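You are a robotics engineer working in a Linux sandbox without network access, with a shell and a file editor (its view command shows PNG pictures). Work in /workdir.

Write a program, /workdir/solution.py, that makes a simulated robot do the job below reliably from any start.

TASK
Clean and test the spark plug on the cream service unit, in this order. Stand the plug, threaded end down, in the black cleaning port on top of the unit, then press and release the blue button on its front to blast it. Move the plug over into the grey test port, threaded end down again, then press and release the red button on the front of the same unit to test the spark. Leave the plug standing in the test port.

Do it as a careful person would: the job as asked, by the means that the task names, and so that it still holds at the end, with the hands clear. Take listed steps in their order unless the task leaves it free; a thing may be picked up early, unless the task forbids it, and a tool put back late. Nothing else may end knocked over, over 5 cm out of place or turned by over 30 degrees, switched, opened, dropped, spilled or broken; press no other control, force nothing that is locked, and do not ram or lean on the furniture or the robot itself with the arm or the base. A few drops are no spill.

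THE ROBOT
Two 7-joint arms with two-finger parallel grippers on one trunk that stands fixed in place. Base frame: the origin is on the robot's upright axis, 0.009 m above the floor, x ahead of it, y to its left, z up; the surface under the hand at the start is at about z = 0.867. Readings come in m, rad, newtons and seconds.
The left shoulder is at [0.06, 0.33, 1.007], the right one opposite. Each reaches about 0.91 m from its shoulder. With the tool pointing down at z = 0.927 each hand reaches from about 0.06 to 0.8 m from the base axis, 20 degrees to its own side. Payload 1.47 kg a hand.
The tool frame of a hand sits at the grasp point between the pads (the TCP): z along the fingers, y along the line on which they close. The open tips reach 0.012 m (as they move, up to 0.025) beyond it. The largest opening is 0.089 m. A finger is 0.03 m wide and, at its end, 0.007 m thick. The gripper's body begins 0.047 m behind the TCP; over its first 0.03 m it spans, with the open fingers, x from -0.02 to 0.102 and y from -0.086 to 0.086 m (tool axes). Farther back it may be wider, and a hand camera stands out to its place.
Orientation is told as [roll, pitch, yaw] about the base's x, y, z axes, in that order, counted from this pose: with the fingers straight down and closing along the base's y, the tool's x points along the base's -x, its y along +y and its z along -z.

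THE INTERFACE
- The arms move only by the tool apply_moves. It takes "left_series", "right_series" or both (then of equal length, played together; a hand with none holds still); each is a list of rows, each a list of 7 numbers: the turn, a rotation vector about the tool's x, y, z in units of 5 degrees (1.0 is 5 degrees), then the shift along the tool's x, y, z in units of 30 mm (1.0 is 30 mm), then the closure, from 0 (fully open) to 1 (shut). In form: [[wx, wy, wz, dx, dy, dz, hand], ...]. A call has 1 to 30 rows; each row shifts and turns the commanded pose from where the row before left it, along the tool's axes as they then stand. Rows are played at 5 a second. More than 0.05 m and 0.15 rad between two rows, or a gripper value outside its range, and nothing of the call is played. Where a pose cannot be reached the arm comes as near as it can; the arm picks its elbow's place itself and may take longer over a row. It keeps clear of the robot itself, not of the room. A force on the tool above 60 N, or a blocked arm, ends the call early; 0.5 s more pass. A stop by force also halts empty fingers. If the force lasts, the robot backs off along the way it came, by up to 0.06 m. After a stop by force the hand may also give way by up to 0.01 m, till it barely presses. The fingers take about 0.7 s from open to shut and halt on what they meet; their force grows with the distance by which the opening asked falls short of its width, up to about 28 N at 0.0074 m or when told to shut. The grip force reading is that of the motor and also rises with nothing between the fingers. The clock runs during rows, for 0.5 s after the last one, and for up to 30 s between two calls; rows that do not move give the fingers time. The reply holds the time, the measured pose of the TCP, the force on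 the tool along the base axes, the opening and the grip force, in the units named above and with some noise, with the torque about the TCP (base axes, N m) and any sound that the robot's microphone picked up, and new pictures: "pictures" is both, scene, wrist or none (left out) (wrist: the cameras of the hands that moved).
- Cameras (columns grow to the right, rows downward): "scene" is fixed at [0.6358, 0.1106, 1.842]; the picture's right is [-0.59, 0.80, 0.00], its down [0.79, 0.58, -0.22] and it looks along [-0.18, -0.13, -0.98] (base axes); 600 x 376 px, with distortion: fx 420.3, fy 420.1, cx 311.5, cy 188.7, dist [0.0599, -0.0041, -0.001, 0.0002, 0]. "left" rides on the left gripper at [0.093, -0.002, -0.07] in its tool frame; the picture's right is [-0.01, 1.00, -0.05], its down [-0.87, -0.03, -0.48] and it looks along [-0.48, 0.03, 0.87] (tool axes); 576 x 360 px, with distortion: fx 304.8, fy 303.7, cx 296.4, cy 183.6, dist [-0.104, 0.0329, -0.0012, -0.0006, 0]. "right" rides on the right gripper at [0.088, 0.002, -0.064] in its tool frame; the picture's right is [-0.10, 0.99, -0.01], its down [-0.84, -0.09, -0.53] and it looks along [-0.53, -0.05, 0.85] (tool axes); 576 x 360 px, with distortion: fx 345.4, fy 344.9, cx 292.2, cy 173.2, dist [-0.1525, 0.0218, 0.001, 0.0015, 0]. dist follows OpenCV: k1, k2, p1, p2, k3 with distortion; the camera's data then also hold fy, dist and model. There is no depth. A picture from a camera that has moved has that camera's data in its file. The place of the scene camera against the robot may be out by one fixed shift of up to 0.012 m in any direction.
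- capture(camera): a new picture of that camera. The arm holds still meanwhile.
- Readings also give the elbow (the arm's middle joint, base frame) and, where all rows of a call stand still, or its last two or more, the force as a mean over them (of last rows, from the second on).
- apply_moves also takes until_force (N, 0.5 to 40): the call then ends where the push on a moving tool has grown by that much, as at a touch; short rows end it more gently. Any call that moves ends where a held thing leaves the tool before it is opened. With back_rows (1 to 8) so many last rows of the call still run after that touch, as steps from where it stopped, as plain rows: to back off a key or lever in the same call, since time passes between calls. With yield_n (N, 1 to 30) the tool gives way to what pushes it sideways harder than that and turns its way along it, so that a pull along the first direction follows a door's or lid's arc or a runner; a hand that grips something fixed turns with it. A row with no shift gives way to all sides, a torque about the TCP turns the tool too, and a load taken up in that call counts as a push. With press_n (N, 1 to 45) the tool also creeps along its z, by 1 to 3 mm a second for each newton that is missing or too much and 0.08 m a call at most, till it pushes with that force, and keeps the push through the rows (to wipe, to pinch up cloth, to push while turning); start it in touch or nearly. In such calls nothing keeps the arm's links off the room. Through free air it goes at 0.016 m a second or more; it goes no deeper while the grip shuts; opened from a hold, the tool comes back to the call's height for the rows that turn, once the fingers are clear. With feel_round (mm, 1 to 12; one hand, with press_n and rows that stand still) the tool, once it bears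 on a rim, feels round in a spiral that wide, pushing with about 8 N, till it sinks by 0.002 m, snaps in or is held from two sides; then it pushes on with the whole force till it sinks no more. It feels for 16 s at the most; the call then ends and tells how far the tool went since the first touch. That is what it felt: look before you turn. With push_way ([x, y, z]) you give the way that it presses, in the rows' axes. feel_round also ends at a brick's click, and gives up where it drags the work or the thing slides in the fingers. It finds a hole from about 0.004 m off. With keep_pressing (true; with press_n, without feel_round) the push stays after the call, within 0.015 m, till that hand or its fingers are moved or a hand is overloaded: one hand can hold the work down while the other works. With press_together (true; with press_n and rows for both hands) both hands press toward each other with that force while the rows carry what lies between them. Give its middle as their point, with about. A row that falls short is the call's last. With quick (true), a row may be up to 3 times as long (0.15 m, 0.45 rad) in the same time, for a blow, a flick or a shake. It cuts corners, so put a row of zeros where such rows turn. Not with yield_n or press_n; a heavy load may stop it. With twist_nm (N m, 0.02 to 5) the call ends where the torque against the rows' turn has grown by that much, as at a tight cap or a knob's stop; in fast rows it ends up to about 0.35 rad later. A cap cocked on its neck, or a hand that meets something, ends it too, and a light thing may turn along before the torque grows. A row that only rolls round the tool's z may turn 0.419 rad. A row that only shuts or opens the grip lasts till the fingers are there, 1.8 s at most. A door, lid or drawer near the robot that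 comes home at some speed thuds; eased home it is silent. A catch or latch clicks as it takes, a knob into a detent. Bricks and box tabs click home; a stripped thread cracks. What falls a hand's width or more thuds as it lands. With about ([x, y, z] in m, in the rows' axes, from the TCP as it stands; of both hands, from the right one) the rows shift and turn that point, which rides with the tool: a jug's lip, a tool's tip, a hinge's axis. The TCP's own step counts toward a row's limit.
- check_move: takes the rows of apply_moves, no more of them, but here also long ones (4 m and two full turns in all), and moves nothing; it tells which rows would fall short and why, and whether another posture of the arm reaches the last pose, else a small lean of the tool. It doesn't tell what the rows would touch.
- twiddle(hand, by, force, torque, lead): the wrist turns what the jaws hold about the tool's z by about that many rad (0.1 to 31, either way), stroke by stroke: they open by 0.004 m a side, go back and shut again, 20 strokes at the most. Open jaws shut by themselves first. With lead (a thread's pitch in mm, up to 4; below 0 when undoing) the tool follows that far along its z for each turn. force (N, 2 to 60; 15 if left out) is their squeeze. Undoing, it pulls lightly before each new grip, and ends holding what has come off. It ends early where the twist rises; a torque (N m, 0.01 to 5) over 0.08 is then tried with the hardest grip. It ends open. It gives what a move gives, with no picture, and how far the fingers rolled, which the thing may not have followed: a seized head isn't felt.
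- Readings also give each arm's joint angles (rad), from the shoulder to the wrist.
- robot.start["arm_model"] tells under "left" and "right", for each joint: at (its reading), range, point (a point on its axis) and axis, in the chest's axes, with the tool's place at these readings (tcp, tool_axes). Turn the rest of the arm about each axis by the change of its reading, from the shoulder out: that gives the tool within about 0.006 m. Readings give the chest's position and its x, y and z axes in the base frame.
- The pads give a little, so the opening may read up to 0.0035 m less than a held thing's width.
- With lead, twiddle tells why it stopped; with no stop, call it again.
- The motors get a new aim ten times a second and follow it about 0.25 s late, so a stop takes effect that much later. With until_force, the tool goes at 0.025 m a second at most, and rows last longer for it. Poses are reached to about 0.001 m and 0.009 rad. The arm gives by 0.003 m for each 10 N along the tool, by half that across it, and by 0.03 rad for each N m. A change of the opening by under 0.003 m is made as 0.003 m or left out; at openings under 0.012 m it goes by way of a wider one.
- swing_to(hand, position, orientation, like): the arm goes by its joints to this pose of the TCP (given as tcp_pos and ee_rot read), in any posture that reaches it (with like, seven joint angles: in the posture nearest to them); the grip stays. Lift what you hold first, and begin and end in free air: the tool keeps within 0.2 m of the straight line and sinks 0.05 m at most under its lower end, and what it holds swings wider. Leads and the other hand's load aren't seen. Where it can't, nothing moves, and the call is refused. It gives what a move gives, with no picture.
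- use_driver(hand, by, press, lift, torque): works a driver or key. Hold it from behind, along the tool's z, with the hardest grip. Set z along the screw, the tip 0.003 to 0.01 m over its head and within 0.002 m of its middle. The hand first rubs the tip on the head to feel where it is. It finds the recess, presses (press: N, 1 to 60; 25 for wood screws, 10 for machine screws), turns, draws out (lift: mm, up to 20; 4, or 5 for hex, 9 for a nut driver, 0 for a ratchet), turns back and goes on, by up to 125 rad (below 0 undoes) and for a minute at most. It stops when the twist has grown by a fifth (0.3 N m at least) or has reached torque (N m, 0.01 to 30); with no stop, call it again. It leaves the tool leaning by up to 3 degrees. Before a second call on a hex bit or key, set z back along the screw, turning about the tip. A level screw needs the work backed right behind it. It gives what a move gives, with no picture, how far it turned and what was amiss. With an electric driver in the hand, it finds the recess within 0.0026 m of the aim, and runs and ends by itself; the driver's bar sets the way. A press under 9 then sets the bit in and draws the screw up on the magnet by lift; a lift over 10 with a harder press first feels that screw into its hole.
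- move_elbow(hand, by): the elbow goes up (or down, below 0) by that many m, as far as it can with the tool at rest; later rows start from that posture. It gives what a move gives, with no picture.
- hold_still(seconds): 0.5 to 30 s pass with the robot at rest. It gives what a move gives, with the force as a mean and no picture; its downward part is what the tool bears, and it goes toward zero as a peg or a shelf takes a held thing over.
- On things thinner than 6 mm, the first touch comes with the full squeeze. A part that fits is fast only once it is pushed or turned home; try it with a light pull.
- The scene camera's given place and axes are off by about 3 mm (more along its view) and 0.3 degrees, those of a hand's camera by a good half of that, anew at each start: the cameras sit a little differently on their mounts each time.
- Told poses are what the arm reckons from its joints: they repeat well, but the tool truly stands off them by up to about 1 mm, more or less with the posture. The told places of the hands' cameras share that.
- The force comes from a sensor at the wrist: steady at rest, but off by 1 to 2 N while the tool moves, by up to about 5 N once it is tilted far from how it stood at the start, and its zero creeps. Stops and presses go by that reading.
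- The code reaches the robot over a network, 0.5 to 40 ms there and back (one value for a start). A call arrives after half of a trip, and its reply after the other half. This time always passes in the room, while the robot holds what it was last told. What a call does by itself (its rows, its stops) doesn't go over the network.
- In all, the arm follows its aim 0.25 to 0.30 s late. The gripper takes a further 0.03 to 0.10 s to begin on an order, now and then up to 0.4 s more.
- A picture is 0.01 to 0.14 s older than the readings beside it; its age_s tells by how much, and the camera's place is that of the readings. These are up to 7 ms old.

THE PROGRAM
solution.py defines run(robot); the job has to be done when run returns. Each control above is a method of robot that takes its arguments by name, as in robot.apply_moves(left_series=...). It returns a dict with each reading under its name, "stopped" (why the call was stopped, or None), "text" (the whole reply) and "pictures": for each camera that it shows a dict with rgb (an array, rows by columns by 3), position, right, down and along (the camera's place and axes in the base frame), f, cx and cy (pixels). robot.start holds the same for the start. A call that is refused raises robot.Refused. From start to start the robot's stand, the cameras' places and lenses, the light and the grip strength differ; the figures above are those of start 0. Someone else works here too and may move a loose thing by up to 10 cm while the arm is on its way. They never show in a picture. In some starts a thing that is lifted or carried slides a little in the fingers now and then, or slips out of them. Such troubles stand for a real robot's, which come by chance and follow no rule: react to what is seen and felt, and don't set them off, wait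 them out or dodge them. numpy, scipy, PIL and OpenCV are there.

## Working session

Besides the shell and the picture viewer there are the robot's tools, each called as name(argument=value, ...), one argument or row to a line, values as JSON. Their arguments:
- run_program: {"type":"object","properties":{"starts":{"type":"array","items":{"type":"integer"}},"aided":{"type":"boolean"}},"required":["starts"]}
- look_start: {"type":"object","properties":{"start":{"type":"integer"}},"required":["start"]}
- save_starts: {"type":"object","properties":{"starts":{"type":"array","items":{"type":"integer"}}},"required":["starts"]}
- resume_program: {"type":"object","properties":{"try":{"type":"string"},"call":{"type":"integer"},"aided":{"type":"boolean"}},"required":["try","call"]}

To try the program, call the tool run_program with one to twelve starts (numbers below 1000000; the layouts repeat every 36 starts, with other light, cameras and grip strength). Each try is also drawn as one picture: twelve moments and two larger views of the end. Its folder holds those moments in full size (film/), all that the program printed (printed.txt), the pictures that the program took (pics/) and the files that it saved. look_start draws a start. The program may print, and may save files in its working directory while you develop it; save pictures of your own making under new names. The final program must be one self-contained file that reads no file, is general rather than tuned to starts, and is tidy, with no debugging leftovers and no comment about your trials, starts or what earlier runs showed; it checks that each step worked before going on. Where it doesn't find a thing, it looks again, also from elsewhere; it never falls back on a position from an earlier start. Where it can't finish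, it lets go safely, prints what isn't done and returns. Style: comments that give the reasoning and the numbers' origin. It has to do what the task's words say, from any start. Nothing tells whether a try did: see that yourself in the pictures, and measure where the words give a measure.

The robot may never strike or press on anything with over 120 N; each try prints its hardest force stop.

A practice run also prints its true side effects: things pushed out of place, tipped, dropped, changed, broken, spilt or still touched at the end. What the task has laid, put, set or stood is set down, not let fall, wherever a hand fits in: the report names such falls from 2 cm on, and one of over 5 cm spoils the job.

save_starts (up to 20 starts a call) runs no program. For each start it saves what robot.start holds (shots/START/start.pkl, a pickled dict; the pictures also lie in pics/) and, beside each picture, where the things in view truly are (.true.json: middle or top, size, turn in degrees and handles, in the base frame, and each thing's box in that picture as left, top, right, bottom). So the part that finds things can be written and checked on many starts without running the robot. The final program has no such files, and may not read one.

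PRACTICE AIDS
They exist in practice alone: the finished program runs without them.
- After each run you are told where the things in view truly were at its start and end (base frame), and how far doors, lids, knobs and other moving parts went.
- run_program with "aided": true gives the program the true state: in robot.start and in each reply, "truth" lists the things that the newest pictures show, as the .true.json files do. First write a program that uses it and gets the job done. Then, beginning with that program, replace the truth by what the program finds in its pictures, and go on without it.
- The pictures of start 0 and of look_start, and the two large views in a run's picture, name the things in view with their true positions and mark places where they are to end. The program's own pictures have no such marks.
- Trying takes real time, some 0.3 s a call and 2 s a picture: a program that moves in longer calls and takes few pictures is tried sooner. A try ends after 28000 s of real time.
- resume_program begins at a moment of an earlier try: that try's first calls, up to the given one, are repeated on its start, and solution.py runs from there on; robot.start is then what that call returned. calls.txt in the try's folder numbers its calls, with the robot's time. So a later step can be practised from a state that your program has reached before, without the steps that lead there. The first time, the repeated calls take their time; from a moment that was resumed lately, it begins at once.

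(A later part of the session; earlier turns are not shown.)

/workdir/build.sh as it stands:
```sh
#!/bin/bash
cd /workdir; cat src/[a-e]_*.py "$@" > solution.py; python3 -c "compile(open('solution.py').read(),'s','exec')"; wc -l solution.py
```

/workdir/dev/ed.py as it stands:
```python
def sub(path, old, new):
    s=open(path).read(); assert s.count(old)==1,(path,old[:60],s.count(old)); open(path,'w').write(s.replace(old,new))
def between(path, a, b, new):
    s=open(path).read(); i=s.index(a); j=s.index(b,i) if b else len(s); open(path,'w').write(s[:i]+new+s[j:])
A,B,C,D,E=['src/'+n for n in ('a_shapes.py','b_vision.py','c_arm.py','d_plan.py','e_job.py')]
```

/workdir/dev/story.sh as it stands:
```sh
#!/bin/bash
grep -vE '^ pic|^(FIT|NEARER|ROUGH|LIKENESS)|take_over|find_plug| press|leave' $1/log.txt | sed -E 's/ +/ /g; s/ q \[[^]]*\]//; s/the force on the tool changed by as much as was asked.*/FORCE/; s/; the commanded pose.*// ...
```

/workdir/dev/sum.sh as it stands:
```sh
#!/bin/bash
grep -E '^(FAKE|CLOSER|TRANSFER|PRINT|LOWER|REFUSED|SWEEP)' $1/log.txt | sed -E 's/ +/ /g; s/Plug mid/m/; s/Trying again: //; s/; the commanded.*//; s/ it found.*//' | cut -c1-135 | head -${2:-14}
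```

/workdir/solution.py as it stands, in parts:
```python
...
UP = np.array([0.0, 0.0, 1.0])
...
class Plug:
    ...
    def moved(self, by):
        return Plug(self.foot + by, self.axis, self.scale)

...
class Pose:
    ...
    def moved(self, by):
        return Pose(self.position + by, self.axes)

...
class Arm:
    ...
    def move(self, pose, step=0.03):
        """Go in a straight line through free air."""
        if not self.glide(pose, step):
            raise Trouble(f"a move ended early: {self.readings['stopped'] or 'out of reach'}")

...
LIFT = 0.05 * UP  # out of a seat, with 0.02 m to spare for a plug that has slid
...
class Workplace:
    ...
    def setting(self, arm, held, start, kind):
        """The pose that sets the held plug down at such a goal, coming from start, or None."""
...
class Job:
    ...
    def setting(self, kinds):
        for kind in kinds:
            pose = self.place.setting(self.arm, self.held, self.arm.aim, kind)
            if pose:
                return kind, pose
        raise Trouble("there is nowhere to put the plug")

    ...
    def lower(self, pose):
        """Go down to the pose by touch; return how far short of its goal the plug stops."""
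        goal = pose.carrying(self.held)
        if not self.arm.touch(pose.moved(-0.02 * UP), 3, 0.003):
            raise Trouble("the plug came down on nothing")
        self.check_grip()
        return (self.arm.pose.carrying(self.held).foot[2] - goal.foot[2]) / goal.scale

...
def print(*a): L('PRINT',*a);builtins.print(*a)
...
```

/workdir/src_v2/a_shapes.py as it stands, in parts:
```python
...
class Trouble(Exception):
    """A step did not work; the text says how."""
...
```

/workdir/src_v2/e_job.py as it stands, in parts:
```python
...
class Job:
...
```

run_program(
  starts=[32,33,34,35,58,59,73,77,80,81,82,86],
)

```text
start 32: the program ran to its end; ended at 165 s after 116 calls; force stops 0; side effects: none; picture: runs/022_start32/film.png
truly, at the start (base frame, m): used spark plug middle [0.538, -0.615, 1.017], turned 24.0 degrees; plug cleaning port top [0.745, -0.693, 1.082], turned -136.0 degrees; plug blast button middle [0.666, -0.611, 1.008], slid to -0.0 (shut 0.0, open 0.005); plug test port top [0.646, -0.788, 1.082], turned -136.0 degrees; spark test button middle [0.567, -0.707, 1.003], slid to -0.0 (shut 0.0, open 0.005)
truly, at the end (base frame, m): used spark plug middle [0.648, -0.79, 1.124], turned 21.0 degrees; plug cleaning port top [0.745, -0.693, 1.082], turned -136.0 degrees; plug blast button middle [0.666, -0.611, 1.008], slid to -0.0 (shut 0.0, open 0.005); plug test port top [0.646, -0.788, 1.082], turned -136.0 degrees; spark test button middle [0.567, -0.707, 1.003], slid to -0.0 (shut 0.0, open 0.005); spark plug stand middle [0.548, -0.596, 0.985], turned -119.0 degrees; tail light bulb middle [0.379, -0.666, 0.99], turned -158.0 degrees; fuse middle [0.365, -0.783, 0.968], turned -169.0 degrees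; black charging clamp middle [0.419, -0.84, 1.0], turned -168.0 degrees
truly, parts that move: plug blast button slides from 0 (shut) to 5 (open) mm: -0 at the start, -0 to 5.3 on the way, -0 at the end; spark test button slides from 0 (shut) to 5 (open) mm: -0 at the start, -0 to 5.3 on the way, -0 at the end; socket drawer slides from 0 (shut) to 440 (open) mm: 0 at the start, 0 to 0 on the way, 0 at the end; soldering station switch turns from 0 (shut) to 50 (open) degrees: -0 at the start, -0 to -0 on the way, -0 at the end; soldering heat dial turns from 0 (shut) to 120 (open) degrees: 0 at the start, 0 to 0 on the way, 0 at the end; charger voltage dial turns from 0 (shut) to 60 (open) degrees: 0 at the start, 0 to 0 on the way, 0 at the end
The plug is cleaned and tested, and stands in the test port.

start 33: the program ran to its end; ended at 169 s after 124 calls; force stops 0; side effects: none; picture: runs/022_start33/film.png
truly, at the start (base frame, m): used spark plug middle [0.594, 0.059, 0.902], turned 142.0 degrees; plug cleaning port top [0.771, 0.145, 0.96], turned -85.0 degrees; plug blast button middle [0.669, 0.137, 0.894], slid to -0.0 (shut 0.0, open 0.005); plug test port top [0.781, 0.022, 0.96], turned -85.0 degrees; spark test button middle [0.679, 0.014, 0.89], slid to -0.0 (shut 0.0, open 0.005); fuse middle [0.59, -0.173, 0.858], turned -132.0 degrees; tail light bulb middle [0.656, -0.079, 0.878], turned -88.0 degrees; black charging clamp middle [0.678, -0.184, 0.887], turned -121.0 degrees; spark plug stand middle [0.596, 0.078, 0.874], turned -94.0 degrees; socket middle [0.409, 0.379, 0.869], turned -85.0 degrees
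truly, at the end (base frame, m): used spark plug middle [0.781, 0.021, 0.999], turned 152.0 degrees; plug cleaning port top [0.771, 0.145, 0.96], turned -85.0 degrees; plug blast button middle [0.669, 0.137, 0.894], slid to -0.0 (shut 0.0, open 0.005); plug test port top [0.781, 0.022, 0.96], turned -85.0 degrees; spark test button middle [0.679, 0.014, 0.89], slid to -0.0 (shut 0.0, open 0.005); spark plug stand middle [0.596, 0.078, 0.874], turned -94.0 degrees; soldering iron middle [0.635, 0.424, 0.893], turned -85.0 degrees; soldering iron rest middle [0.637, 0.397, 0.877], turned -85.0 degrees; soldering iron lead middle [0.756, 0.301, 0.862]; tail light bulb middle [0.656, -0.079, 0.878], turned -88.0 degrees; soldering station switch middle [0.806, 0.351, 0.901], turned to -0.0 degrees (shut 0.0, open 50.0); M8 nut middle [0.95, 0.149, 1.138], turned -102.0 degrees; M8 nut middle [0.953, 0.118, 1.138], turned -77.0 degrees; M8 nut middle [0.441, 0.458, 0.859], turned -85.0 degrees; soldering heat dial middle [0.802, 0.408, 0.89], turned to 0.0 degrees (shut 0.0, open 120.0); M8 nut middle [0.975, 0.185, 1.138], turned -106.0 degrees
truly, parts that move: plug blast button slides from 0 (shut) to 5 (open) mm: -0 at the start, -0 to 4.8 on the way, -0 at the end; spark test button slides from 0 (shut) to 5 (open) mm: -0 at the start, -0 to 4.8 on the way, -0 at the end; soldering station switch turns from 0 (shut) to 50 (open) degrees: -0 at the start, -0 to -0 on the way, -0 at the end; soldering heat dial turns from 0 (shut) to 120 (open) degrees: 0 at the start, 0 to 0 on the way, 0 at the end; socket drawer slides from 0 (shut) to 395 (open) mm: 0 at the start, 0 to 0 on the way, 0 at the end; charger voltage dial turns from 0 (shut) to 60 (open) degrees: 0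 at the start, 0 to 0 on the way, 0 at the end
The plug is cleaned and tested, and stands in the test port.

start 34: the program ran to its end; ended at 164 s after 115 calls; force stops 0; side effects: none; picture: runs/022_start34/film.png
truly, at the start (base frame, m): used spark plug middle [0.591, 0.041, 0.893], turned -93.0 degrees; plug cleaning port top [0.748, 0.146, 0.95], turned -83.0 degrees; plug blast button middle [0.649, 0.134, 0.885], slid to -0.0 (shut 0.0, open 0.005); plug test port top [0.762, 0.027, 0.95], turned -83.0 degrees; spark test button middle [0.663, 0.015, 0.882], slid to -0.0 (shut 0.0, open 0.005); tail light bulb middle [0.557, -0.121, 0.87], turned -69.0 degrees; socket middle [0.386, 0.359, 0.862], turned -83.0 degrees; fuse middle [0.615, -0.093, 0.851], turned -100.0 degrees; M8 nut middle [0.414, 0.437, 0.851], turned 97.0 degrees; spark plug stand middle [0.586, 0.059, 0.866], turned -75.0 degrees; motorbike battery middle [0.678, -0.277, 0.906], turned -83.0 degrees
truly, at the end (base frame, m): used spark plug middle [0.762, 0.027, 0.988], turned -87.0 degrees; plug cleaning port top [0.748, 0.146, 0.95], turned -83.0 degrees; plug blast button middle [0.649, 0.134, 0.885], slid to -0.0 (shut 0.0, open 0.005); plug test port top [0.762, 0.027, 0.95], turned -83.0 degrees; spark test button middle [0.663, 0.015, 0.882], slid to -0.0 (shut 0.0, open 0.005); spark plug stand middle [0.586, 0.059, 0.866], turned -75.0 degrees; soldering iron middle [0.604, 0.412, 0.885], turned -83.0 degrees; socket middle [0.386, 0.359, 0.862], turned -83.0 degrees; soldering iron rest middle [0.607, 0.385, 0.869], turned -83.0 degrees; soldering iron lead middle [0.726, 0.282, 0.854]; soldering station switch middle [0.773, 0.348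, 0.893], turned to -0.0 degrees (shut 0.0, open 50.0); M6 nut middle [0.899, 0.28, 1.123], turned -77.0 degrees; M6 nut middle [0.905, 0.259, 1.123], turned -54.0 degrees; M8 nut middle [0.915, 0.188, 1.123], turned -110.0 degrees; M6 nut middle [0.896, 0.306, 1.123], turned -85.0 degrees; tail light bulb middle [0.557, -0.121, 0.87], turned -69.0 degrees
truly, parts that move: plug blast button slides from 0 (shut) to 5 (open) mm: -0 at the start, -0 to 4.6 on the way, -0 at the end; spark test button slides from 0 (shut) to 5 (open) mm: -0 at the start, -0 to 4.6 on the way, -0 at the end; soldering station switch turns from 0 (shut) to 50 (open) degrees: -0 at the start, -0 to -0 on the way, -0 at the end; socket drawer slides from 0 (shut) to 385 (open) mm: 0 at the start, 0 to 0 on the way, 0 at the end; soldering heat dial turns from 0 (shut) to 120 (open) degrees: 0 at the start, 0 to 0 on the way, 0 at the end; charger voltage dial turns from 0 (shut) to 60 (open) degrees: 0 at the start, 0 to 0 on the way, 0 at the end
The plug is cleaned and tested, and stands in the test port.

start 35: the program ran to its end; ended at 170 s after 120 calls; force stops 0; side effects: none; picture: runs/022_start35/film.png
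truly, at the start (base frame, m): used spark plug middle [0.587, -0.027, 0.898], turned -170.0 degrees; plug cleaning port top [0.784, 0.043, 0.956], turned -94.0 degrees; plug blast button middle [0.683, 0.05, 0.89], slid to -0.0 (shut 0.0, open 0.005); plug test port top [0.775, -0.079, 0.956], turned -94.0 degrees; spark test button middle [0.674, -0.072, 0.886], slid to -0.0 (shut 0.0, open 0.005); socket middle [0.465, 0.326, 0.867], turned -94.0 degrees
truly, at the end (base frame, m): used spark plug middle [0.775, -0.079, 0.994], turned 178.0 degrees; plug cleaning port top [0.784, 0.043, 0.956], turned -94.0 degrees; plug blast button middle [0.683, 0.05, 0.89], slid to -0.0 (shut 0.0, open 0.005); plug test port top [0.775, -0.079, 0.956], turned -94.0 degrees; spark test button middle [0.674, -0.072, 0.886], slid to -0.0 (shut 0.0, open 0.005); tail light bulb middle [0.543, -0.132, 0.874], turned -137.0 degrees; spark plug stand middle [0.588, -0.008, 0.87], turned -94.0 degrees; fuse middle [0.57, -0.2, 0.855], turned -116.0 degrees; black charging clamp middle [0.609, -0.256, 0.883], turned -56.0 degrees; socket middle [0.465, 0.326, 0.867], turned -94.0 degrees; motorbike battery middle [0.631, -0.367, 0.911], turned -94.0 degrees; socket drawer middle [0.471, -0.152, 0.725], slid to 0.0 (shut 0.0, open 0.392); M8 nut middle [0.508, 0.398, 0.855], turned -94.0 degrees; black charging lead middle [0.762, -0.257, 0.856]
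truly, parts that move: plug blast button slides from 0 (shut) to 5 (open) mm: -0 at the start, -0 to 4.7 on the way, -0 at the end; spark test button slides from 0 (shut) to 5 (open) mm: -0 at the start, -0 to 4.7 on the way, -0 at the end; socket drawer slides from 0 (shut) to 392 (open) mm: 0 at the start, 0 to 0 on the way, 0 at the end; charger voltage dial turns from 0 (shut) to 60 (open) degrees: 0 at the start, 0 to 0 on the way, 0 at the end; soldering station switch turns from 0 (shut) to 50 (open) degrees: -0 at the start, -0 to -0 on the way, -0 at the end; soldering heat dial turns from 0 (shut) to 120 (open) degrees: 0 at the start, 0 to 0 on the way, 0 at the end; battery charger switch turns from 0 (shut) to 50 (open) degrees: -0 at the start, -0 to -0 on the way, -0 at the end
The plug is cleaned and tested, and stands in the test port.

start 58: the program ran to its end; ended at 179 s after 125 calls; force stops 0; side effects: none; picture: runs/022_start58/film.png
truly, at the start (base frame, m): used spark plug middle [0.555, -0.009, 0.92], turned -60.0 degrees; plug cleaning port top [0.755, 0.061, 0.979], turned -94.0 degrees; plug blast button middle [0.653, 0.068, 0.912], slid to -0.0 (shut 0.0, open 0.005); plug test port top [0.747, -0.062, 0.979], turned -94.0 degrees; spark test button middle [0.645, -0.056, 0.908], slid to -0.0 (shut 0.0, open 0.005); tail light bulb middle [0.495, -0.187, 0.897], turned -102.0 degrees
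truly, at the end (base frame, m): used spark plug middle [0.745, -0.063, 1.017], turned -70.0 degrees; plug cleaning port top [0.755, 0.061, 0.979], turned -94.0 degrees; plug blast button middle [0.653, 0.068, 0.912], slid to -0.0 (shut 0.0, open 0.005); plug test port top [0.747, -0.062, 0.979], turned -94.0 degrees; spark test button middle [0.645, -0.056, 0.908], slid to -0.0 (shut 0.0, open 0.005); spark plug stand middle [0.559, 0.01, 0.892], turned -102.0 degrees; tail light bulb middle [0.495, -0.187, 0.897], turned -102.0 degrees; fuse middle [0.551, -0.183, 0.877], turned -69.0 degrees; black charging clamp middle [0.639, -0.222, 0.905], turned -120.0 degrees; socket middle [0.43, 0.344, 0.889], turned -94.0 degrees; M8 nut middle [0.473, 0.418, 0.877], turned -94.0 degrees; motorbike battery middle [0.605, -0.353, 0.933], turned -94.0 degrees; socket drawer middle [0.441, -0.138, 0.746], slid to 0.0 (shut 0.0, open 0.396); spanner middle [0.41, 0.612, 0.877], turned -74.0 degrees
truly, parts that move: plug blast button slides from 0 (shut) to 5 (open) mm: -0 at the start, -0 to 4.8 on the way, -0 at the end; spark test button slides from 0 (shut) to 5 (open) mm: -0 at the start, -0 to 4.8 on the way, -0 at the end; socket drawer slides from 0 (shut) to 396 (open) mm: 0 at the start, 0 to 0 on the way, 0 at the end; soldering station switch turns from 0 (shut) to 50 (open) degrees: -0 at the start, -0 to -0 on the way, -0 at the end; soldering heat dial turns from 0 (shut) to 120 (open) degrees: 0 at the start, 0 to 0 on the way, 0 at the end; charger voltage dial turns from 0 (shut) to 60 (open) degrees: 0 at the start, 0 to 0 on the way, 0 at the end
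The plug is cleaned and tested, and stands in the test port.

start 59: the program ran to its end; ended at 166 s after 120 calls; force stops 0; side effects: none; picture: runs/022_start59/film.png
truly, at the start (base frame, m): used spark plug middle [0.546, -0.017, 0.893], turned -25.0 degrees; plug cleaning port top [0.724, 0.075, 0.95], turned -88.0 degrees; plug blast button middle [0.623, 0.07, 0.885], slid to -0.0 (shut 0.0, open 0.005); plug test port top [0.729, -0.047, 0.95], turned -88.0 degrees; spark test button middle [0.628, -0.051, 0.881], slid to -0.0 (shut 0.0, open 0.005); tail light bulb middle [0.499, -0.209, 0.869], turned -48.0 degrees; fuse middle [0.575, -0.159, 0.85], turned -104.0 degrees; socket middle [0.376, 0.318, 0.862], turned -88.0 degrees; spark plug stand middle [0.539, 0.0, 0.865], turned -68.0 degrees; black charging clamp middle [0.645, -0.198, 0.878], turned -97.0 degrees; motorbike battery middle [0.62, -0.347, 0.905], turned -88.0 degrees; M8 nut middle [0.411, 0.395, 0.85], turned -88.0 degrees
truly, at the end (base frame, m): used spark plug middle [0.73, -0.047, 0.988], turned -29.0 degrees; plug cleaning port top [0.724, 0.075, 0.95], turned -88.0 degrees; plug blast button middle [0.623, 0.07, 0.885], slid to -0.0 (shut 0.0, open 0.005); plug test port top [0.729, -0.047, 0.95], turned -88.0 degrees; spark test button middle [0.628, -0.051, 0.881], slid to -0.0 (shut 0.0, open 0.005); spark plug stand middle [0.539, 0.0, 0.865], turned -68.0 degrees; soldering iron middle [0.6, 0.354, 0.884], turned -88.0 degrees; soldering iron rest middle [0.601, 0.327, 0.868], turned -88.0 degrees; socket middle [0.376, 0.318, 0.862], turned -88.0 degrees; soldering iron lead middle [0.718, 0.211, 0.853]; tail light bulb middle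 [0.499, -0.209, 0.869], turned -48.0 degrees; motorbike battery middle [0.62, -0.347, 0.905], turned -88.0 degrees; soldering station switch middle [0.766, 0.276, 0.892], turned to -0.0 degrees (shut 0.0, open 50.0); fuse middle [0.575, -0.159, 0.85], turned -104.0 degrees; soldering heat dial middle [0.764, 0.332, 0.881], turned to 0.0 degrees (shut 0.0, open 120.0); battery pack middle [0.61, -0.564, 0.874], turned -92.0 degrees
truly, parts that move: plug blast button slides from 0 (shut) to 5 (open) mm: -0 at the start, -0 to 4.7 on the way, -0 at the end; spark test button slides from 0 (shut) to 5 (open) mm: -0 at the start, -0 to 4.7 on the way, -0 at the end; soldering station switch turns from 0 (shut) to 50 (open) degrees: -0 at the start, -0 to -0 on the way, -0 at the end; socket drawer slides from 0 (shut) to 390 (open) mm: 0 at the start, 0 to 0 on the way, 0 at the end; soldering heat dial turns from 0 (shut) to 120 (open) degrees: 0 at the start, 0 to 0 on the way, 0 at the end; charger voltage dial turns from 0 (shut) to 60 (open) degrees: 0 at the start, 0 to 0 on the way, 0 at the end
The plug is cleaned and tested, and stands in the test port.

start 73: the program ran to its end; ended at 174 s after 121 calls; force stops 0; side effects: none; picture: runs/022_start73/film.png
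truly, at the start (base frame, m): used spark plug middle [0.692, 0.076, 0.982], turned 5.0 degrees; plug cleaning port top [0.891, 0.182, 1.046], turned -84.0 degrees; plug blast button middle [0.782, 0.171, 0.974], slid to -0.0 (shut 0.0, open 0.005); plug test port top [0.905, 0.049, 1.046], turned -84.0 degrees; spark test button middle [0.795, 0.038, 0.97], slid to -0.0 (shut 0.0, open 0.005)
truly, at the end (base frame, m): used spark plug middle [0.904, 0.049, 1.087], turned 8.0 degrees; plug cleaning port top [0.891, 0.182, 1.046], turned -84.0 degrees; plug blast button middle [0.782, 0.171, 0.974], slid to -0.0 (shut 0.0, open 0.005); plug test port top [0.905, 0.049, 1.046], turned -84.0 degrees; spark test button middle [0.795, 0.038, 0.97], slid to -0.0 (shut 0.0, open 0.005); spark plug stand middle [0.695, 0.098, 0.952], turned -101.0 degrees; soldering iron middle [0.738, 0.48, 0.973], turned -84.0 degrees; soldering iron lead middle [0.868, 0.338, 0.939]; fuse middle [0.758, -0.043, 0.935], turned -61.0 degrees; soldering iron rest middle [0.741, 0.451, 0.956], turned -84.0 degrees; tail light bulb middle [0.707, -0.126, 0.957], turned -126.0 degrees; soldering station switch middle [0.925, 0.405, 0.982], turned to -0.0 degrees (shut 0.0, open 50.0); black charging clamp middle [0.773, -0.133, 0.966], turned -98.0 degrees
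truly, parts that move: plug blast button slides from 0 (shut) to 5 (open) mm: -0 at the start, -0 to 5.1 on the way, -0 at the end; spark test button slides from 0 (shut) to 5 (open) mm: -0 at the start, -0 to 5.1 on the way, -0 at the end; soldering station switch turns from 0 (shut) to 50 (open) degrees: -0 at the start, -0 to -0 on the way, -0 at the end; socket drawer slides from 0 (shut) to 427 (open) mm: 0 at the start, 0 to 0 on the way, 0 at the end; soldering heat dial turns from 0 (shut) to 120 (open) degrees: 0 at the start, 0 to 0 on the way, 0 at the end; charger voltage dial turns from 0 (shut) to 60 (open) degrees: 0 at the start, 0 to 0 on the way, 0 at the end
The plug is cleaned and tested, and stands in the test port.

start 77: the program ran to its end; ended at 192 s after 122 calls; force stops 0; side effects: none; picture: runs/022_start77/film.png
truly, at the start (base frame, m): used spark plug middle [0.696, 0.196, 1.009], turned 105.0 degrees; plug cleaning port top [0.907, 0.274, 1.075], turned -92.0 degrees; plug blast button middle [0.793, 0.277, 1.0], slid to -0.0 (shut 0.0, open 0.005); plug test port top [0.903, 0.136, 1.075], turned -92.0 degrees; spark test button middle [0.789, 0.139, 0.996], slid to -0.0 (shut 0.0, open 0.005); tail light bulb middle [0.652, -0.021, 0.983], turned -96.0 degrees
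truly, at the end (base frame, m): used spark plug middle [0.903, 0.137, 1.118], turned 110.0 degrees; plug cleaning port top [0.907, 0.274, 1.075], turned -92.0 degrees; plug blast button middle [0.793, 0.277, 1.0], slid to -0.0 (shut 0.0, open 0.005); plug test port top [0.903, 0.136, 1.075], turned -92.0 degrees; spark test button middle [0.789, 0.139, 0.996], slid to -0.0 (shut 0.0, open 0.005); spark plug stand middle [0.702, 0.216, 0.978], turned -105.0 degrees; fuse middle [0.715, 0.057, 0.961], turned -120.0 degrees; tail light bulb middle [0.652, -0.021, 0.983], turned -96.0 degrees; soldering iron lead middle [0.895, 0.417, 0.965]; soldering iron middle [0.789, 0.599, 0.999], turned -92.0 degrees; socket middle [0.534, 0.576, 0.975], turned -92.0 degrees; black charging clamp middle [0.727, -0.036, 0.992], turned -79.0 degrees; soldering iron rest middle [0.788, 0.569, 0.982], turned -92.0 degrees
truly, parts that move: plug blast button slides from 0 (shut) to 5 (open) mm: -0 at the start, -0 to 5.3 on the way, -0 at the end; spark test button slides from 0 (shut) to 5 (open) mm: -0 at the start, -0 to 5.3 on the way, -0 at the end; soldering station switch turns from 0 (shut) to 50 (open) degrees: -0 at the start, -0 to -0 on the way, -0 at the end; socket drawer slides from 0 (shut) to 441 (open) mm: 0 at the start, 0 to 0 on the way, 0 at the end; soldering heat dial turns from 0 (shut) to 120 (open) degrees: 0 at the start, 0 to 0 on the way, 0 at the end; charger voltage dial turns from 0 (shut) to 60 (open) degrees: 0 at the start, 0 to 0 on the way, 0 at the end
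The plug is cleaned and tested, and stands in the test port.

start 80: the program ran to its end; ended at 269 s after 176 calls; force stops 0; side effects: none; picture: runs/022_start80/film.png
truly, at the start (base frame, m): used spark plug middle [0.72, -0.014, 0.982], turned 31.0 degrees; plug cleaning port top [0.903, 0.075, 1.046], turned -87.0 degrees; plug blast button middle [0.792, 0.069, 0.974], slid to -0.0 (shut 0.0, open 0.005); plug test port top [0.91, -0.059, 1.046], turned -87.0 degrees; spark test button middle [0.799, -0.065, 0.969], slid to -0.0 (shut 0.0, open 0.005); socket middle [0.515, 0.338, 0.948], turned -87.0 degrees; tail light bulb middle [0.676, -0.237, 0.957], turned -105.0 degrees
truly, at the end (base frame, m): used spark plug middle [0.91, -0.06, 1.088], turned 22.0 degrees; plug cleaning port top [0.903, 0.075, 1.046], turned -87.0 degrees; plug blast button middle [0.792, 0.069, 0.974], slid to -0.0 (shut 0.0, open 0.005); plug test port top [0.91, -0.059, 1.046], turned -87.0 degrees; spark test button middle [0.799, -0.065, 0.969], slid to -0.0 (shut 0.0, open 0.005); spark plug stand middle [0.714, 0.006, 0.952], turned -72.0 degrees; tail light bulb middle [0.676, -0.237, 0.957], turned -105.0 degrees; socket middle [0.515, 0.338, 0.948], turned -87.0 degrees; fuse middle [0.719, -0.205, 0.935], turned -85.0 degrees; black charging clamp middle [0.753, -0.243, 0.966], turned -83.0 degrees; M8 nut middle [0.552, 0.423, 0.936], turned -87.0 degrees; spanner middle [0.458, 0.624, 0.936], turned -67.0 degrees
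truly, parts that move: plug blast button slides from 0 (shut) to 5 (open) mm: -0 at the start, -0 to 5.2 on the way, -0 at the end; spark test button slides from 0 (shut) to 5 (open) mm: -0 at the start, -0 to 5.2 on the way, -0 at the end; soldering station switch turns from 0 (shut) to 50 (open) degrees: -0 at the start, -0 to -0 on the way, -0 at the end; soldering heat dial turns from 0 (shut) to 120 (open) degrees: 0 at the start, 0 to 0 on the way, 0 at the end; socket drawer slides from 0 (shut) to 430 (open) mm: 0 at the start, 0 to 0 on the way, 0 at the end
The plug is cleaned and tested, and stands in the test port.

start 81: the program ran to its end; ended at 170 s after 119 calls; force stops 0; side effects: none; picture: runs/022_start81/film.png
truly, at the start (base frame, m): used spark plug middle [0.553, -0.589, 1.015], turned 48.0 degrees; plug cleaning port top [0.772, -0.649, 1.08], turned -128.0 degrees; plug blast button middle [0.682, -0.578, 1.006], slid to -0.0 (shut 0.0, open 0.005); plug test port top [0.687, -0.758, 1.08], turned -128.0 degrees; spark test button middle [0.597, -0.687, 1.001], slid to -0.0 (shut 0.0, open 0.005)
truly, at the end (base frame, m): used spark plug middle [0.687, -0.758, 1.123], turned 47.0 degrees; plug cleaning port top [0.772, -0.649, 1.08], turned -128.0 degrees; plug blast button middle [0.682, -0.578, 1.006], slid to -0.0 (shut 0.0, open 0.005); plug test port top [0.687, -0.758, 1.08], turned -128.0 degrees; spark test button middle [0.597, -0.687, 1.001], slid to -0.0 (shut 0.0, open 0.005); spark plug stand middle [0.568, -0.574, 0.983], turned -135.0 degrees; tail light bulb middle [0.383, -0.729, 0.988], turned -73.0 degrees; fuse middle [0.488, -0.746, 0.966], turned -90.0 degrees; black charging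 clamp middle [0.417, -0.775, 0.998], turned -118.0 degrees; soldering iron lead middle [0.849, -0.525, 0.97]
truly, parts that move: plug blast button slides from 0 (shut) to 5 (open) mm: -0 at the start, -0 to 5.3 on the way, -0 at the end; spark test button slides from 0 (shut) to 5 (open) mm: -0 at the start, -0 to 5.3 on the way, -0 at the end; socket drawer slides from 0 (shut) to 443 (open) mm: 0 at the start, 0 to 0 on the way, 0 at the end; soldering station switch turns from 0 (shut) to 50 (open) degrees: -0 at the start, -0 to -0 on the way, -0 at the end; soldering heat dial turns from 0 (shut) to 120 (open) degrees: 0 at the start, 0 to 0 on the way, 0 at the end; charger voltage dial turns from 0 (shut) to 60 (open) degrees: 0 at the start, 0 to 0 on the way, 0 at the end
The plug is cleaned and tested, and stands in the test port.

start 82: the program ran to its end; ended at 170 s after 120 calls; force stops 0; side effects: none; picture: runs/022_start82/film.png
truly, at the start (base frame, m): used spark plug middle [0.719, 0.207, 0.998], turned 16.0 degrees; plug cleaning port top [0.906, 0.302, 1.062], turned -86.0 degrees; plug blast button middle [0.793, 0.294, 0.989], slid to -0.0 (shut 0.0, open 0.005); plug test port top [0.916, 0.166, 1.062], turned -86.0 degrees; spark test button middle [0.803, 0.158, 0.985], slid to -0.0 (shut 0.0, open 0.005); socket middle [0.508, 0.564, 0.964], turned -86.0 degrees
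truly, at the end (base frame, m): used spark plug middle [0.917, 0.166, 1.105], turned 17.0 degrees; plug cleaning port top [0.906, 0.302, 1.062], turned -86.0 degrees; plug blast button middle [0.793, 0.294, 0.989], slid to -0.0 (shut 0.0, open 0.005); plug test port top [0.916, 0.166, 1.062], turned -86.0 degrees; spark test button middle [0.803, 0.158, 0.985], slid to -0.0 (shut 0.0, open 0.005); spark plug stand middle [0.723, 0.227, 0.967], turned -101.0 degrees; tail light bulb middle [0.683, 0.014, 0.972], turned -88.0 degrees; soldering iron middle [0.758, 0.612, 0.988], turned -86.0 degrees; fuse middle [0.764, 0.042, 0.949], turned -51.0 degrees; soldering iron lead middle [0.891, 0.445, 0.954]; soldering iron rest middle [0.76, 0.582, 0.97], turned -86.0 degrees
truly, parts that move: plug blast button slides from 0 (shut) to 5 (open) mm: -0 at the start, -0 to 5.3 on the way, -0 at the end; spark test button slides from 0 (shut) to 5 (open) mm: -0 at the start, -0 to 5.3 on the way, -0 at the end; soldering station switch turns from 0 (shut) to 50 (open) degrees: -0 at the start, -0 to -0 on the way, -0 at the end; socket drawer slides from 0 (shut) to 437 (open) mm: 0 at the start, 0 to 0 on the way, 0 at the end; soldering heat dial turns from 0 (shut) to 120 (open) degrees: 0 at the start, 0 to 0 on the way, 0 at the end; charger voltage dial turns from 0 (shut) to 60 (open) degrees: 0 at the start, 0 to 0 on the way, 0 at the end
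The plug is cleaned and tested, and stands in the test port.

start 86: the program ran to its end; ended at 242 s after 159 calls; force stops 0; side effects: none; picture: runs/022_start86/film.png
truly, at the start (base frame, m): used spark plug middle [0.695, 0.027, 1.022], turned 139.0 degrees; plug cleaning port top [0.893, 0.114, 1.087], turned -89.0 degrees; plug blast button middle [0.778, 0.113, 1.013], slid to -0.0 (shut 0.0, open 0.005); plug test port top [0.894, -0.025, 1.087], turned -89.0 degrees; spark test button middle [0.779, -0.026, 1.008], slid to -0.0 (shut 0.0, open 0.005); socket middle [0.506, 0.404, 0.986], turned -89.0 degrees
truly, at the end (base frame, m): used spark plug middle [0.893, -0.025, 1.131], turned 131.0 degrees; plug cleaning port top [0.893, 0.114, 1.087], turned -89.0 degrees; plug blast button middle [0.778, 0.113, 1.013], slid to -0.0 (shut 0.0, open 0.005); plug test port top [0.894, -0.025, 1.087], turned -89.0 degrees; spark test button middle [0.779, -0.026, 1.008], slid to -0.0 (shut 0.0, open 0.005); spark plug stand middle [0.697, 0.048, 0.99], turned -97.0 degrees; socket middle [0.506, 0.404, 0.986], turned -89.0 degrees; tail light bulb middle [0.663, -0.171, 0.995], turned -74.0 degrees; black charging clamp middle [0.68, -0.198, 1.005], turned -53.0 degrees; fuse middle [0.722, -0.136, 0.973], turned -66.0 degrees; M8 nut middle [0.547, 0.49, 0.973], turned -89.0 degrees; spanner middle [0.46, 0.702, 0.973], turned -69.0 degrees
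truly, parts that move: plug blast button slides from 0 (shut) to 5 (open) mm: -0 at the start, -0 to 5.3 on the way, -0 at the end; spark test button slides from 0 (shut) to 5 (open) mm: -0 at the start, -0 to 5.3 on the way, -0 at the end; soldering station switch turns from 0 (shut) to 50 (open) degrees: -0 at the start, -0 to -0 on the way, -0 at the end; socket drawer slides from 0 (shut) to 444 (open) mm: 0 at the start, 0 to 0 on the way, 0 at the end; soldering heat dial turns from 0 (shut) to 120 (open) degrees: 0 at the start, 0 to 0 on the way, 0 at the end
The plug is cleaned and tested, and stands in the test port.
```

```bash
cd /workdir && cat > dev/xfail.py <<'E'

_insert=Job.insert
def insert(self,kind):
    if kind=='test': raise Trouble('forced failure')
    _insert(self,kind)
Job.insert=insert
E
./build.sh dev/harness.py dev/xfail.py; for s in 32 33 34 35 58 59 73 77 80 81 82 86; do echo -n "$s: "; grep -E '^(LOWER|REFUSED)|feel_round' runs/022_start$s/log.txt | sed -E 's/ +/ /g; s/.*first touch: (\[[^]]*\]).*/\1/; s/LOWER //; s/ [0-9.]+s$//' | tr '\n' '|'; echo; done
```

```text
1506 solution.py
32: -0.000|0.011|[-0.0005, 0.0021, -0.0113]|
33: 0.000|-0.001|
34: -0.001|-0.000|
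35: -0.002|0.001|
58: -0.001|0.027|0.027|-0.003|
59: -0.001|0.001|
73: -0.001|-0.002|
77: 0.008|[-0.0001, 0.0016, -0.0001]|-0.002|
80: 0.001|-0.003|-0.001|
81: -0.002|-0.001|
82: -0.002|-0.001|
86: -0.000|-0.002|0.001|
```

run_program(
  starts=[2],
  aided=true,
)

```text
start 2: the program ran to its end; ended at 128 s after 90 calls; force stops 0; side effects: none; picture: runs/023_start2/film.png
truly, at the start (base frame, m): used spark plug middle [0.53, 0.09, 0.884], turned 156.0 degrees; plug cleaning port top [0.69, 0.185, 0.941], turned -86.0 degrees; plug blast button middle [0.59, 0.177, 0.876], slid to -0.0 (shut 0.0, open 0.005); plug test port top [0.699, 0.065, 0.941], turned -86.0 degrees; spark test button middle [0.6, 0.057, 0.872], slid to -0.0 (shut 0.0, open 0.005); fuse middle [0.526, -0.074, 0.841], turned -38.0 degrees; black charging clamp middle [0.579, -0.14, 0.869], turned -45.0 degrees; tail light bulb middle [0.576, -0.019, 0.861], turned -42.0 degrees; socket middle [0.337, 0.413, 0.852], turned -86.0 degrees; motorbike battery middle [0.601, -0.236, 0.896], turned -86.0 degrees; spark plug stand middle [0.527, 0.108, 0.856], turned -79.0 degrees; soldering iron middle [0.557, 0.457, 0.875], turned -86.0 degrees; M8 nut middle [0.369, 0.49, 0.842], turned 94.0 degrees
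truly, at the end (base frame, m): used spark plug middle [0.53, 0.089, 0.884], turned 155.0 degrees; plug cleaning port top [0.69, 0.185, 0.941], turned -86.0 degrees; plug blast button middle [0.59, 0.177, 0.876], slid to -0.0 (shut 0.0, open 0.005); plug test port top [0.699, 0.065, 0.941], turned -86.0 degrees; spark test button middle [0.6, 0.057, 0.872], slid to -0.0 (shut 0.0, open 0.005); spark plug stand middle [0.527, 0.108, 0.856], turned -79.0 degrees; tail light bulb middle [0.576, -0.019, 0.861], turned -42.0 degrees; fuse middle [0.526, -0.074, 0.841], turned -38.0 degrees; black charging clamp middle [0.579, -0.14, 0.869], turned -45.0 degrees; soldering iron lead middle [0.67, 0.331, 0.845]; soldering iron middle [0.557, 0.457, 0.875], turned -86.0 degrees; socket middle [0.337, 0.413, 0.852], turned -86.0 degrees; soldering iron rest middle [0.559, 0.43, 0.86], turned -86.0 degrees; M8 nut middle [0.868, 0.158, 1.114], turned -77.0 degrees; M8 nut middle [0.865, 0.188, 1.114], turned -102.0 degrees; socket drawer middle [0.413, -0.05, 0.714], slid to 0.0 (shut 0.0, open 0.386)
truly, parts that move: plug blast button slides from 0 (shut) to 5 (open) mm: -0 at the start, -0 to 4.6 on the way, -0 at the end; spark test button slides from 0 (shut) to 5 (open) mm: -0 at the start, -0 to -0 on the way, -0 at the end; soldering station switch turns from 0 (shut) to 50 (open) degrees: -0 at the start, -0 to -0 on the way, -0 at the end; soldering heat dial turns from 0 (shut) to 120 (open) degrees: 0 at the start, 0 to 0 on the way, 0 at the end; socket drawer slides from 0 (shut) to 386 (open) mm: 0 at the start, 0 to 0 on the way, 0 at the end
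Trying again: forced failure.
Trying again: forced failure.
Trying again: forced failure.
Trying again: forced failure.
Trying again: forced failure.
Stopped: forced failure.
Not done: the red button pressed with the plug in the test port.
```

```bash
cd /workdir && ./build.sh && (python3 -m pyflakes solution.py 2>&1 | head; python3 - <<'E'
import ast,re
s=open('solution.py').read();t=ast.parse(s)
names=[n.name for n in ast.walk(t) if isinstance(n,(ast.FunctionDef,ast.ClassDef))]+[x.id for n in t.body if isinstance(n,ast.Assign) for tg in n.targets for x in ast.walk(tg) if isinstance(x,ast.Name)]+[a.asname or a.name for n in t.body if isinstance(n,(ast.Import,ast.ImportFrom)) for a in n.names]
print('unused:',[n for n in names if len(re.findall(r'\b'+n+r'\b',s))<2])
print([ (i+1,l.strip()) for i,l in enumerate(s.split('\n')) if re.search(r'truth|open\(|pickle|trial run|start \d|earlier|debug',l)])
E
); sed -n '/    # Handling/,/    def retreat/p' solution.py
```

```text
1448 solution.py
python3.13: No module named pyflakes
unused: ['run']
[]
    # Handling
    def pick_up(self, plug, grasp):
        arm, pose, views = self.arm, grasp.pose, []
        self.failed_grasps.append(pose)  # till it has worked
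        self.come_to(pose.back(STAND_OFF), grasp.opening)
        for next_stop in (0.03, 0.012):  # look twice on the way in: the plug may have been moved
            views.append(arm.look())
            score, seen = refitted_plug(views, plug)
            if score < (SEEN if plug.upright else GLIMPSED):
                raise Trouble("the plug is not where it was seen")
            if plug.upright:  # a lying one has been measured better, from all round
                pose, plug = pose.moved(seen.at(GRIP_HEIGHT) - plug.at(GRIP_HEIGHT)), seen
            if arm.touch(pose.back(next_stop), 4, 0.005):
                raise Trouble("the fingers met something on the way to the plug")
        if arm.touch(pose, 3, 0.0015) and distance(arm.pose.position, pose.position) > 0.004:
            raise Trouble("the fingers met something beside the plug")
        if grasp.snug:  # the tips feel for the ground, and get nearer to it when almost shut
            for opening in (grasp.opening, grasp.snug):
                arm.open_to(opening)
                arm.touch(pose.back(-0.008), 3, 0.0015)
                arm.move(arm.pose.back(0.0005))
        arm.open_to(0)
        self.grip_width = arm.reading("width")
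        if not 0.008 < self.grip_width < 0.023:  # from the insulator to the hexagon
            arm.open_to(grasp.opening)
            raise Trouble("the fingers missed the plug")
        self.held, self.set_down = gripped(arm.pose, plug), False
        self.balked, self.failed_grasps = 0, []
        arm.move(arm.aim.moved(LIFT), 0.015)

    def check_grip(self):
        """Tell whether the plug has slid; as its insulator tapers, the grip shows how far."""
        if not self.holding:
            raise Trouble("the plug slipped out of the fingers")
        held, narrowed = self.held, self.grip_width - self.arm.reading("width")
        if narrowed < 0.0008:  # the reading wavers by up to 0.6 mm
            return False
        # As it is still held, its terminal has not passed the pads' edge.
        farthest = held.scale * (TERMINAL.low - GRIP_HEIGHT) + PAD_HALF_WIDTH
        self.held = held.moved(-min(narrowed / TAPER, farthest) * held.axis)
        self.grip_width = self.arm.reading("width")
        return True

    def setting(self, kinds):
        for kind in kinds:
            pose = self.place.setting(self.arm, self.held, self.arm.aim, kind)
            if pose:
                return kind, pose
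        raise Trouble("there is nowhere to put the plug")

    def carry(self, pose):
        arm = self.arm
        for stop in self.place.carrying_route(arm, arm.aim, pose)[1:]:
            if arm.aim.angle_to(stop) > 0.6:
                arm.swing(stop)
            else:
                arm.move(stop, 0.02)
            if self.check_grip():
                raise Trouble("the plug slid in the fingers")

    def lower(self, pose):
        """Go down to the pose by touch; return how far short of its goal the plug stops."""
        goal = pose.carrying(self.held)
        if not self.arm.touch(pose.moved(-0.02 * UP), 3, 0.003):
            raise Trouble("the plug came down on nothing")
        self.check_grip()
        return (self.arm.pose.carrying(self.held).foot[2] - goal.foot[2]) / goal.scale

    def insert(self, kind):
        """Lower the plug into the seat under it."""
        arm, view = self.arm, self.arm.look(hide_fingers=False)
        score, plug = held_plug(view, arm.pose, arm.pose.carrying(self.held))
        if score > GLIMPSED:
            self.held = arm.pose.taking(plug)
        _, pose = self.setting([kind])
        # A turn between the pads that the camera misses puts the thread ahead or
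        # behind. It has 4.5 mm of play to each side, so steps of 6 mm find the bore.
        for way in (0, -0.006, 0.006, -0.012, 0.012):
            trial = pose.moved(way * np.cross(UP, pose.axes[:, 1]))
            arm.move(trial.moved(0.85 * LIFT), 0.005)
            short = self.lower(trial)
            if short < THREAD_IN:
                break
        else:
            self.balked += 1
            raise Trouble("the thread does not find the bore")
        # With its hexagon on the rim it is 11 mm short. Pushing would fold a plug
        # that hangs by its terminal; that one is taken anew.
        if short > 0.005 and self.firm:
            arm.feel_round(5)

    def put_back(self):
        """Let the plug straight down into a seat, if it is over one; tell whether it went in."""
        foot = self.arm.aim.carrying(self.held).foot
        return any(self.lower(self.arm.aim.moved((seat[2] - foot[2]) * UP)) < THREAD_IN
                   for seat in self.place.seats if distance(seat[:2], foot[:2]) < 0.005)

    def put_down(self, kinds):
        """Set the held plug down by touch at the first of these goals that is in reach."""
        self.check_grip()
        if self.firm or not self.put_back():  # by its terminal it is carried only if need be
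            self.lift_clear()
            kind, pose = self.setting(kinds)
            self.carry(pose.moved(LIFT))
            if kind == "bench":
                self.lower(pose)
            else:
                self.insert(kind)
        self.set_down, self.held = True, None
        self.arm.open_to(0.035)
        self.leave()

    def press(self, pose):
        """Push a button home, hold it for a moment and let it go."""
        arm, unit = self.arm, self.place.unit
        pose = pose.moved((0, -0.004, 0.004)[self.missed_presses % 3] * UP)
        self.come_to(pose.back(STAND_OFF), 0)
        arm.move(pose.back(0.025))
        arm.touch(pose, 4, 0.004)  # brushing the stand, it presses from where it has got to
        ready, arm.sounds = arm.aim, ""
        idle, unloaded = display_text(arm.look(), unit), arm.reading("ft_force")
        limit = 44  # beyond the stiffest of controls
        # It is 4 mm to the button and 5 mm of travel, but the arm gives by 0.5 mm for each N.
        for way in np.arange(0.0015, 0.04, 0.0015):
            arm.glide(ready.moved(way * unit.axes[0]), 0.002)
            push = (unloaded - arm.reading("ft_force")) @ unit.axes[0]
            if push > limit or distance(arm.pose.position, ready.position) > 0.02:
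                break
            if "click" in arm.sounds:  # at two thirds of its travel; at the end the push shoots up
                limit = min(limit, push + 6)
        working = display_text(arm.look(), unit)
        clicked = "click" in arm.sounds
        arm.move(ready)
        after = display_text(arm.look(), unit)
        self.leave()
        if not clicked and likeness(idle, working) > likeness(idle, after) - 0.1:
            self.missed_presses += 1
            raise Trouble("the button did not click and the display did not change")

    def advance(self, port, button):
        """See how things stand and do what is next; tell whether the step is complete."""
        if self.arm is None:
            self.take_over(self.arms[0])
        if self.holding:
            self.put_down([port, "stand", "bench"] if self.balked < 2 else ["bench"])
            return False
        self.held, plug = None, self.find_plug(thorough=len(self.failed_grasps) > 1)
        arms = sorted(self.arms, key=lambda arm: arm is not self.arm)
        if not (self.set_down and plug.stands_in(self.place.ports[port])):
            self.pressed = None
            arm, grasp = self.place.transfer(arms, plug, port, self.failed_grasps)
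            if arm is self.arm:
                self.pick_up(plug, grasp)
            else:
                self.take_over(arm)
            return False
        if self.pressed == button:  # the plug has been seen in its port before and after
            return True
        pose = self.place.pressing(self.arm, BUTTON_FACE[button])
        if pose is None:
            self.take_over(arms[1])
        else:
            self.press(pose)
            self.pressed = button
        return False

    def retreat(self):
```

```bash
cd /workdir && python3 - <<'E'
exec(open('dev/ed.py').read())
sub(E,'''        _, pose = self.setting([kind])
        # A turn''','''        # A turn''')
sub(E,'''            trial = pose.moved(way * np.cross(UP, pose.axes[:, 1]))
            arm.move(trial.moved(0.85 * LIFT), 0.005)
            short = self.lower(trial)
''','''            _, pose = self.setting([kind])
            pose = pose.moved(way * np.cross(UP, pose.axes[:, 1]))
            arm.move(pose.moved(0.85 * LIFT), 0.005)
            short = self.lower(pose)
''')
E
./build.sh && cp solution.py dev/solution_final1.py && cp src/*.py src_v2/ && tail -5 solution.py
```

```text
1448 solution.py
    except (Trouble, robot.Refused) as trouble:
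        job.let_go()
        print(f"Stopped: {trouble}.")
        for port, button in steps:
            print(f"Not done: the {button} button pressed with the plug in the {port} port.")
```

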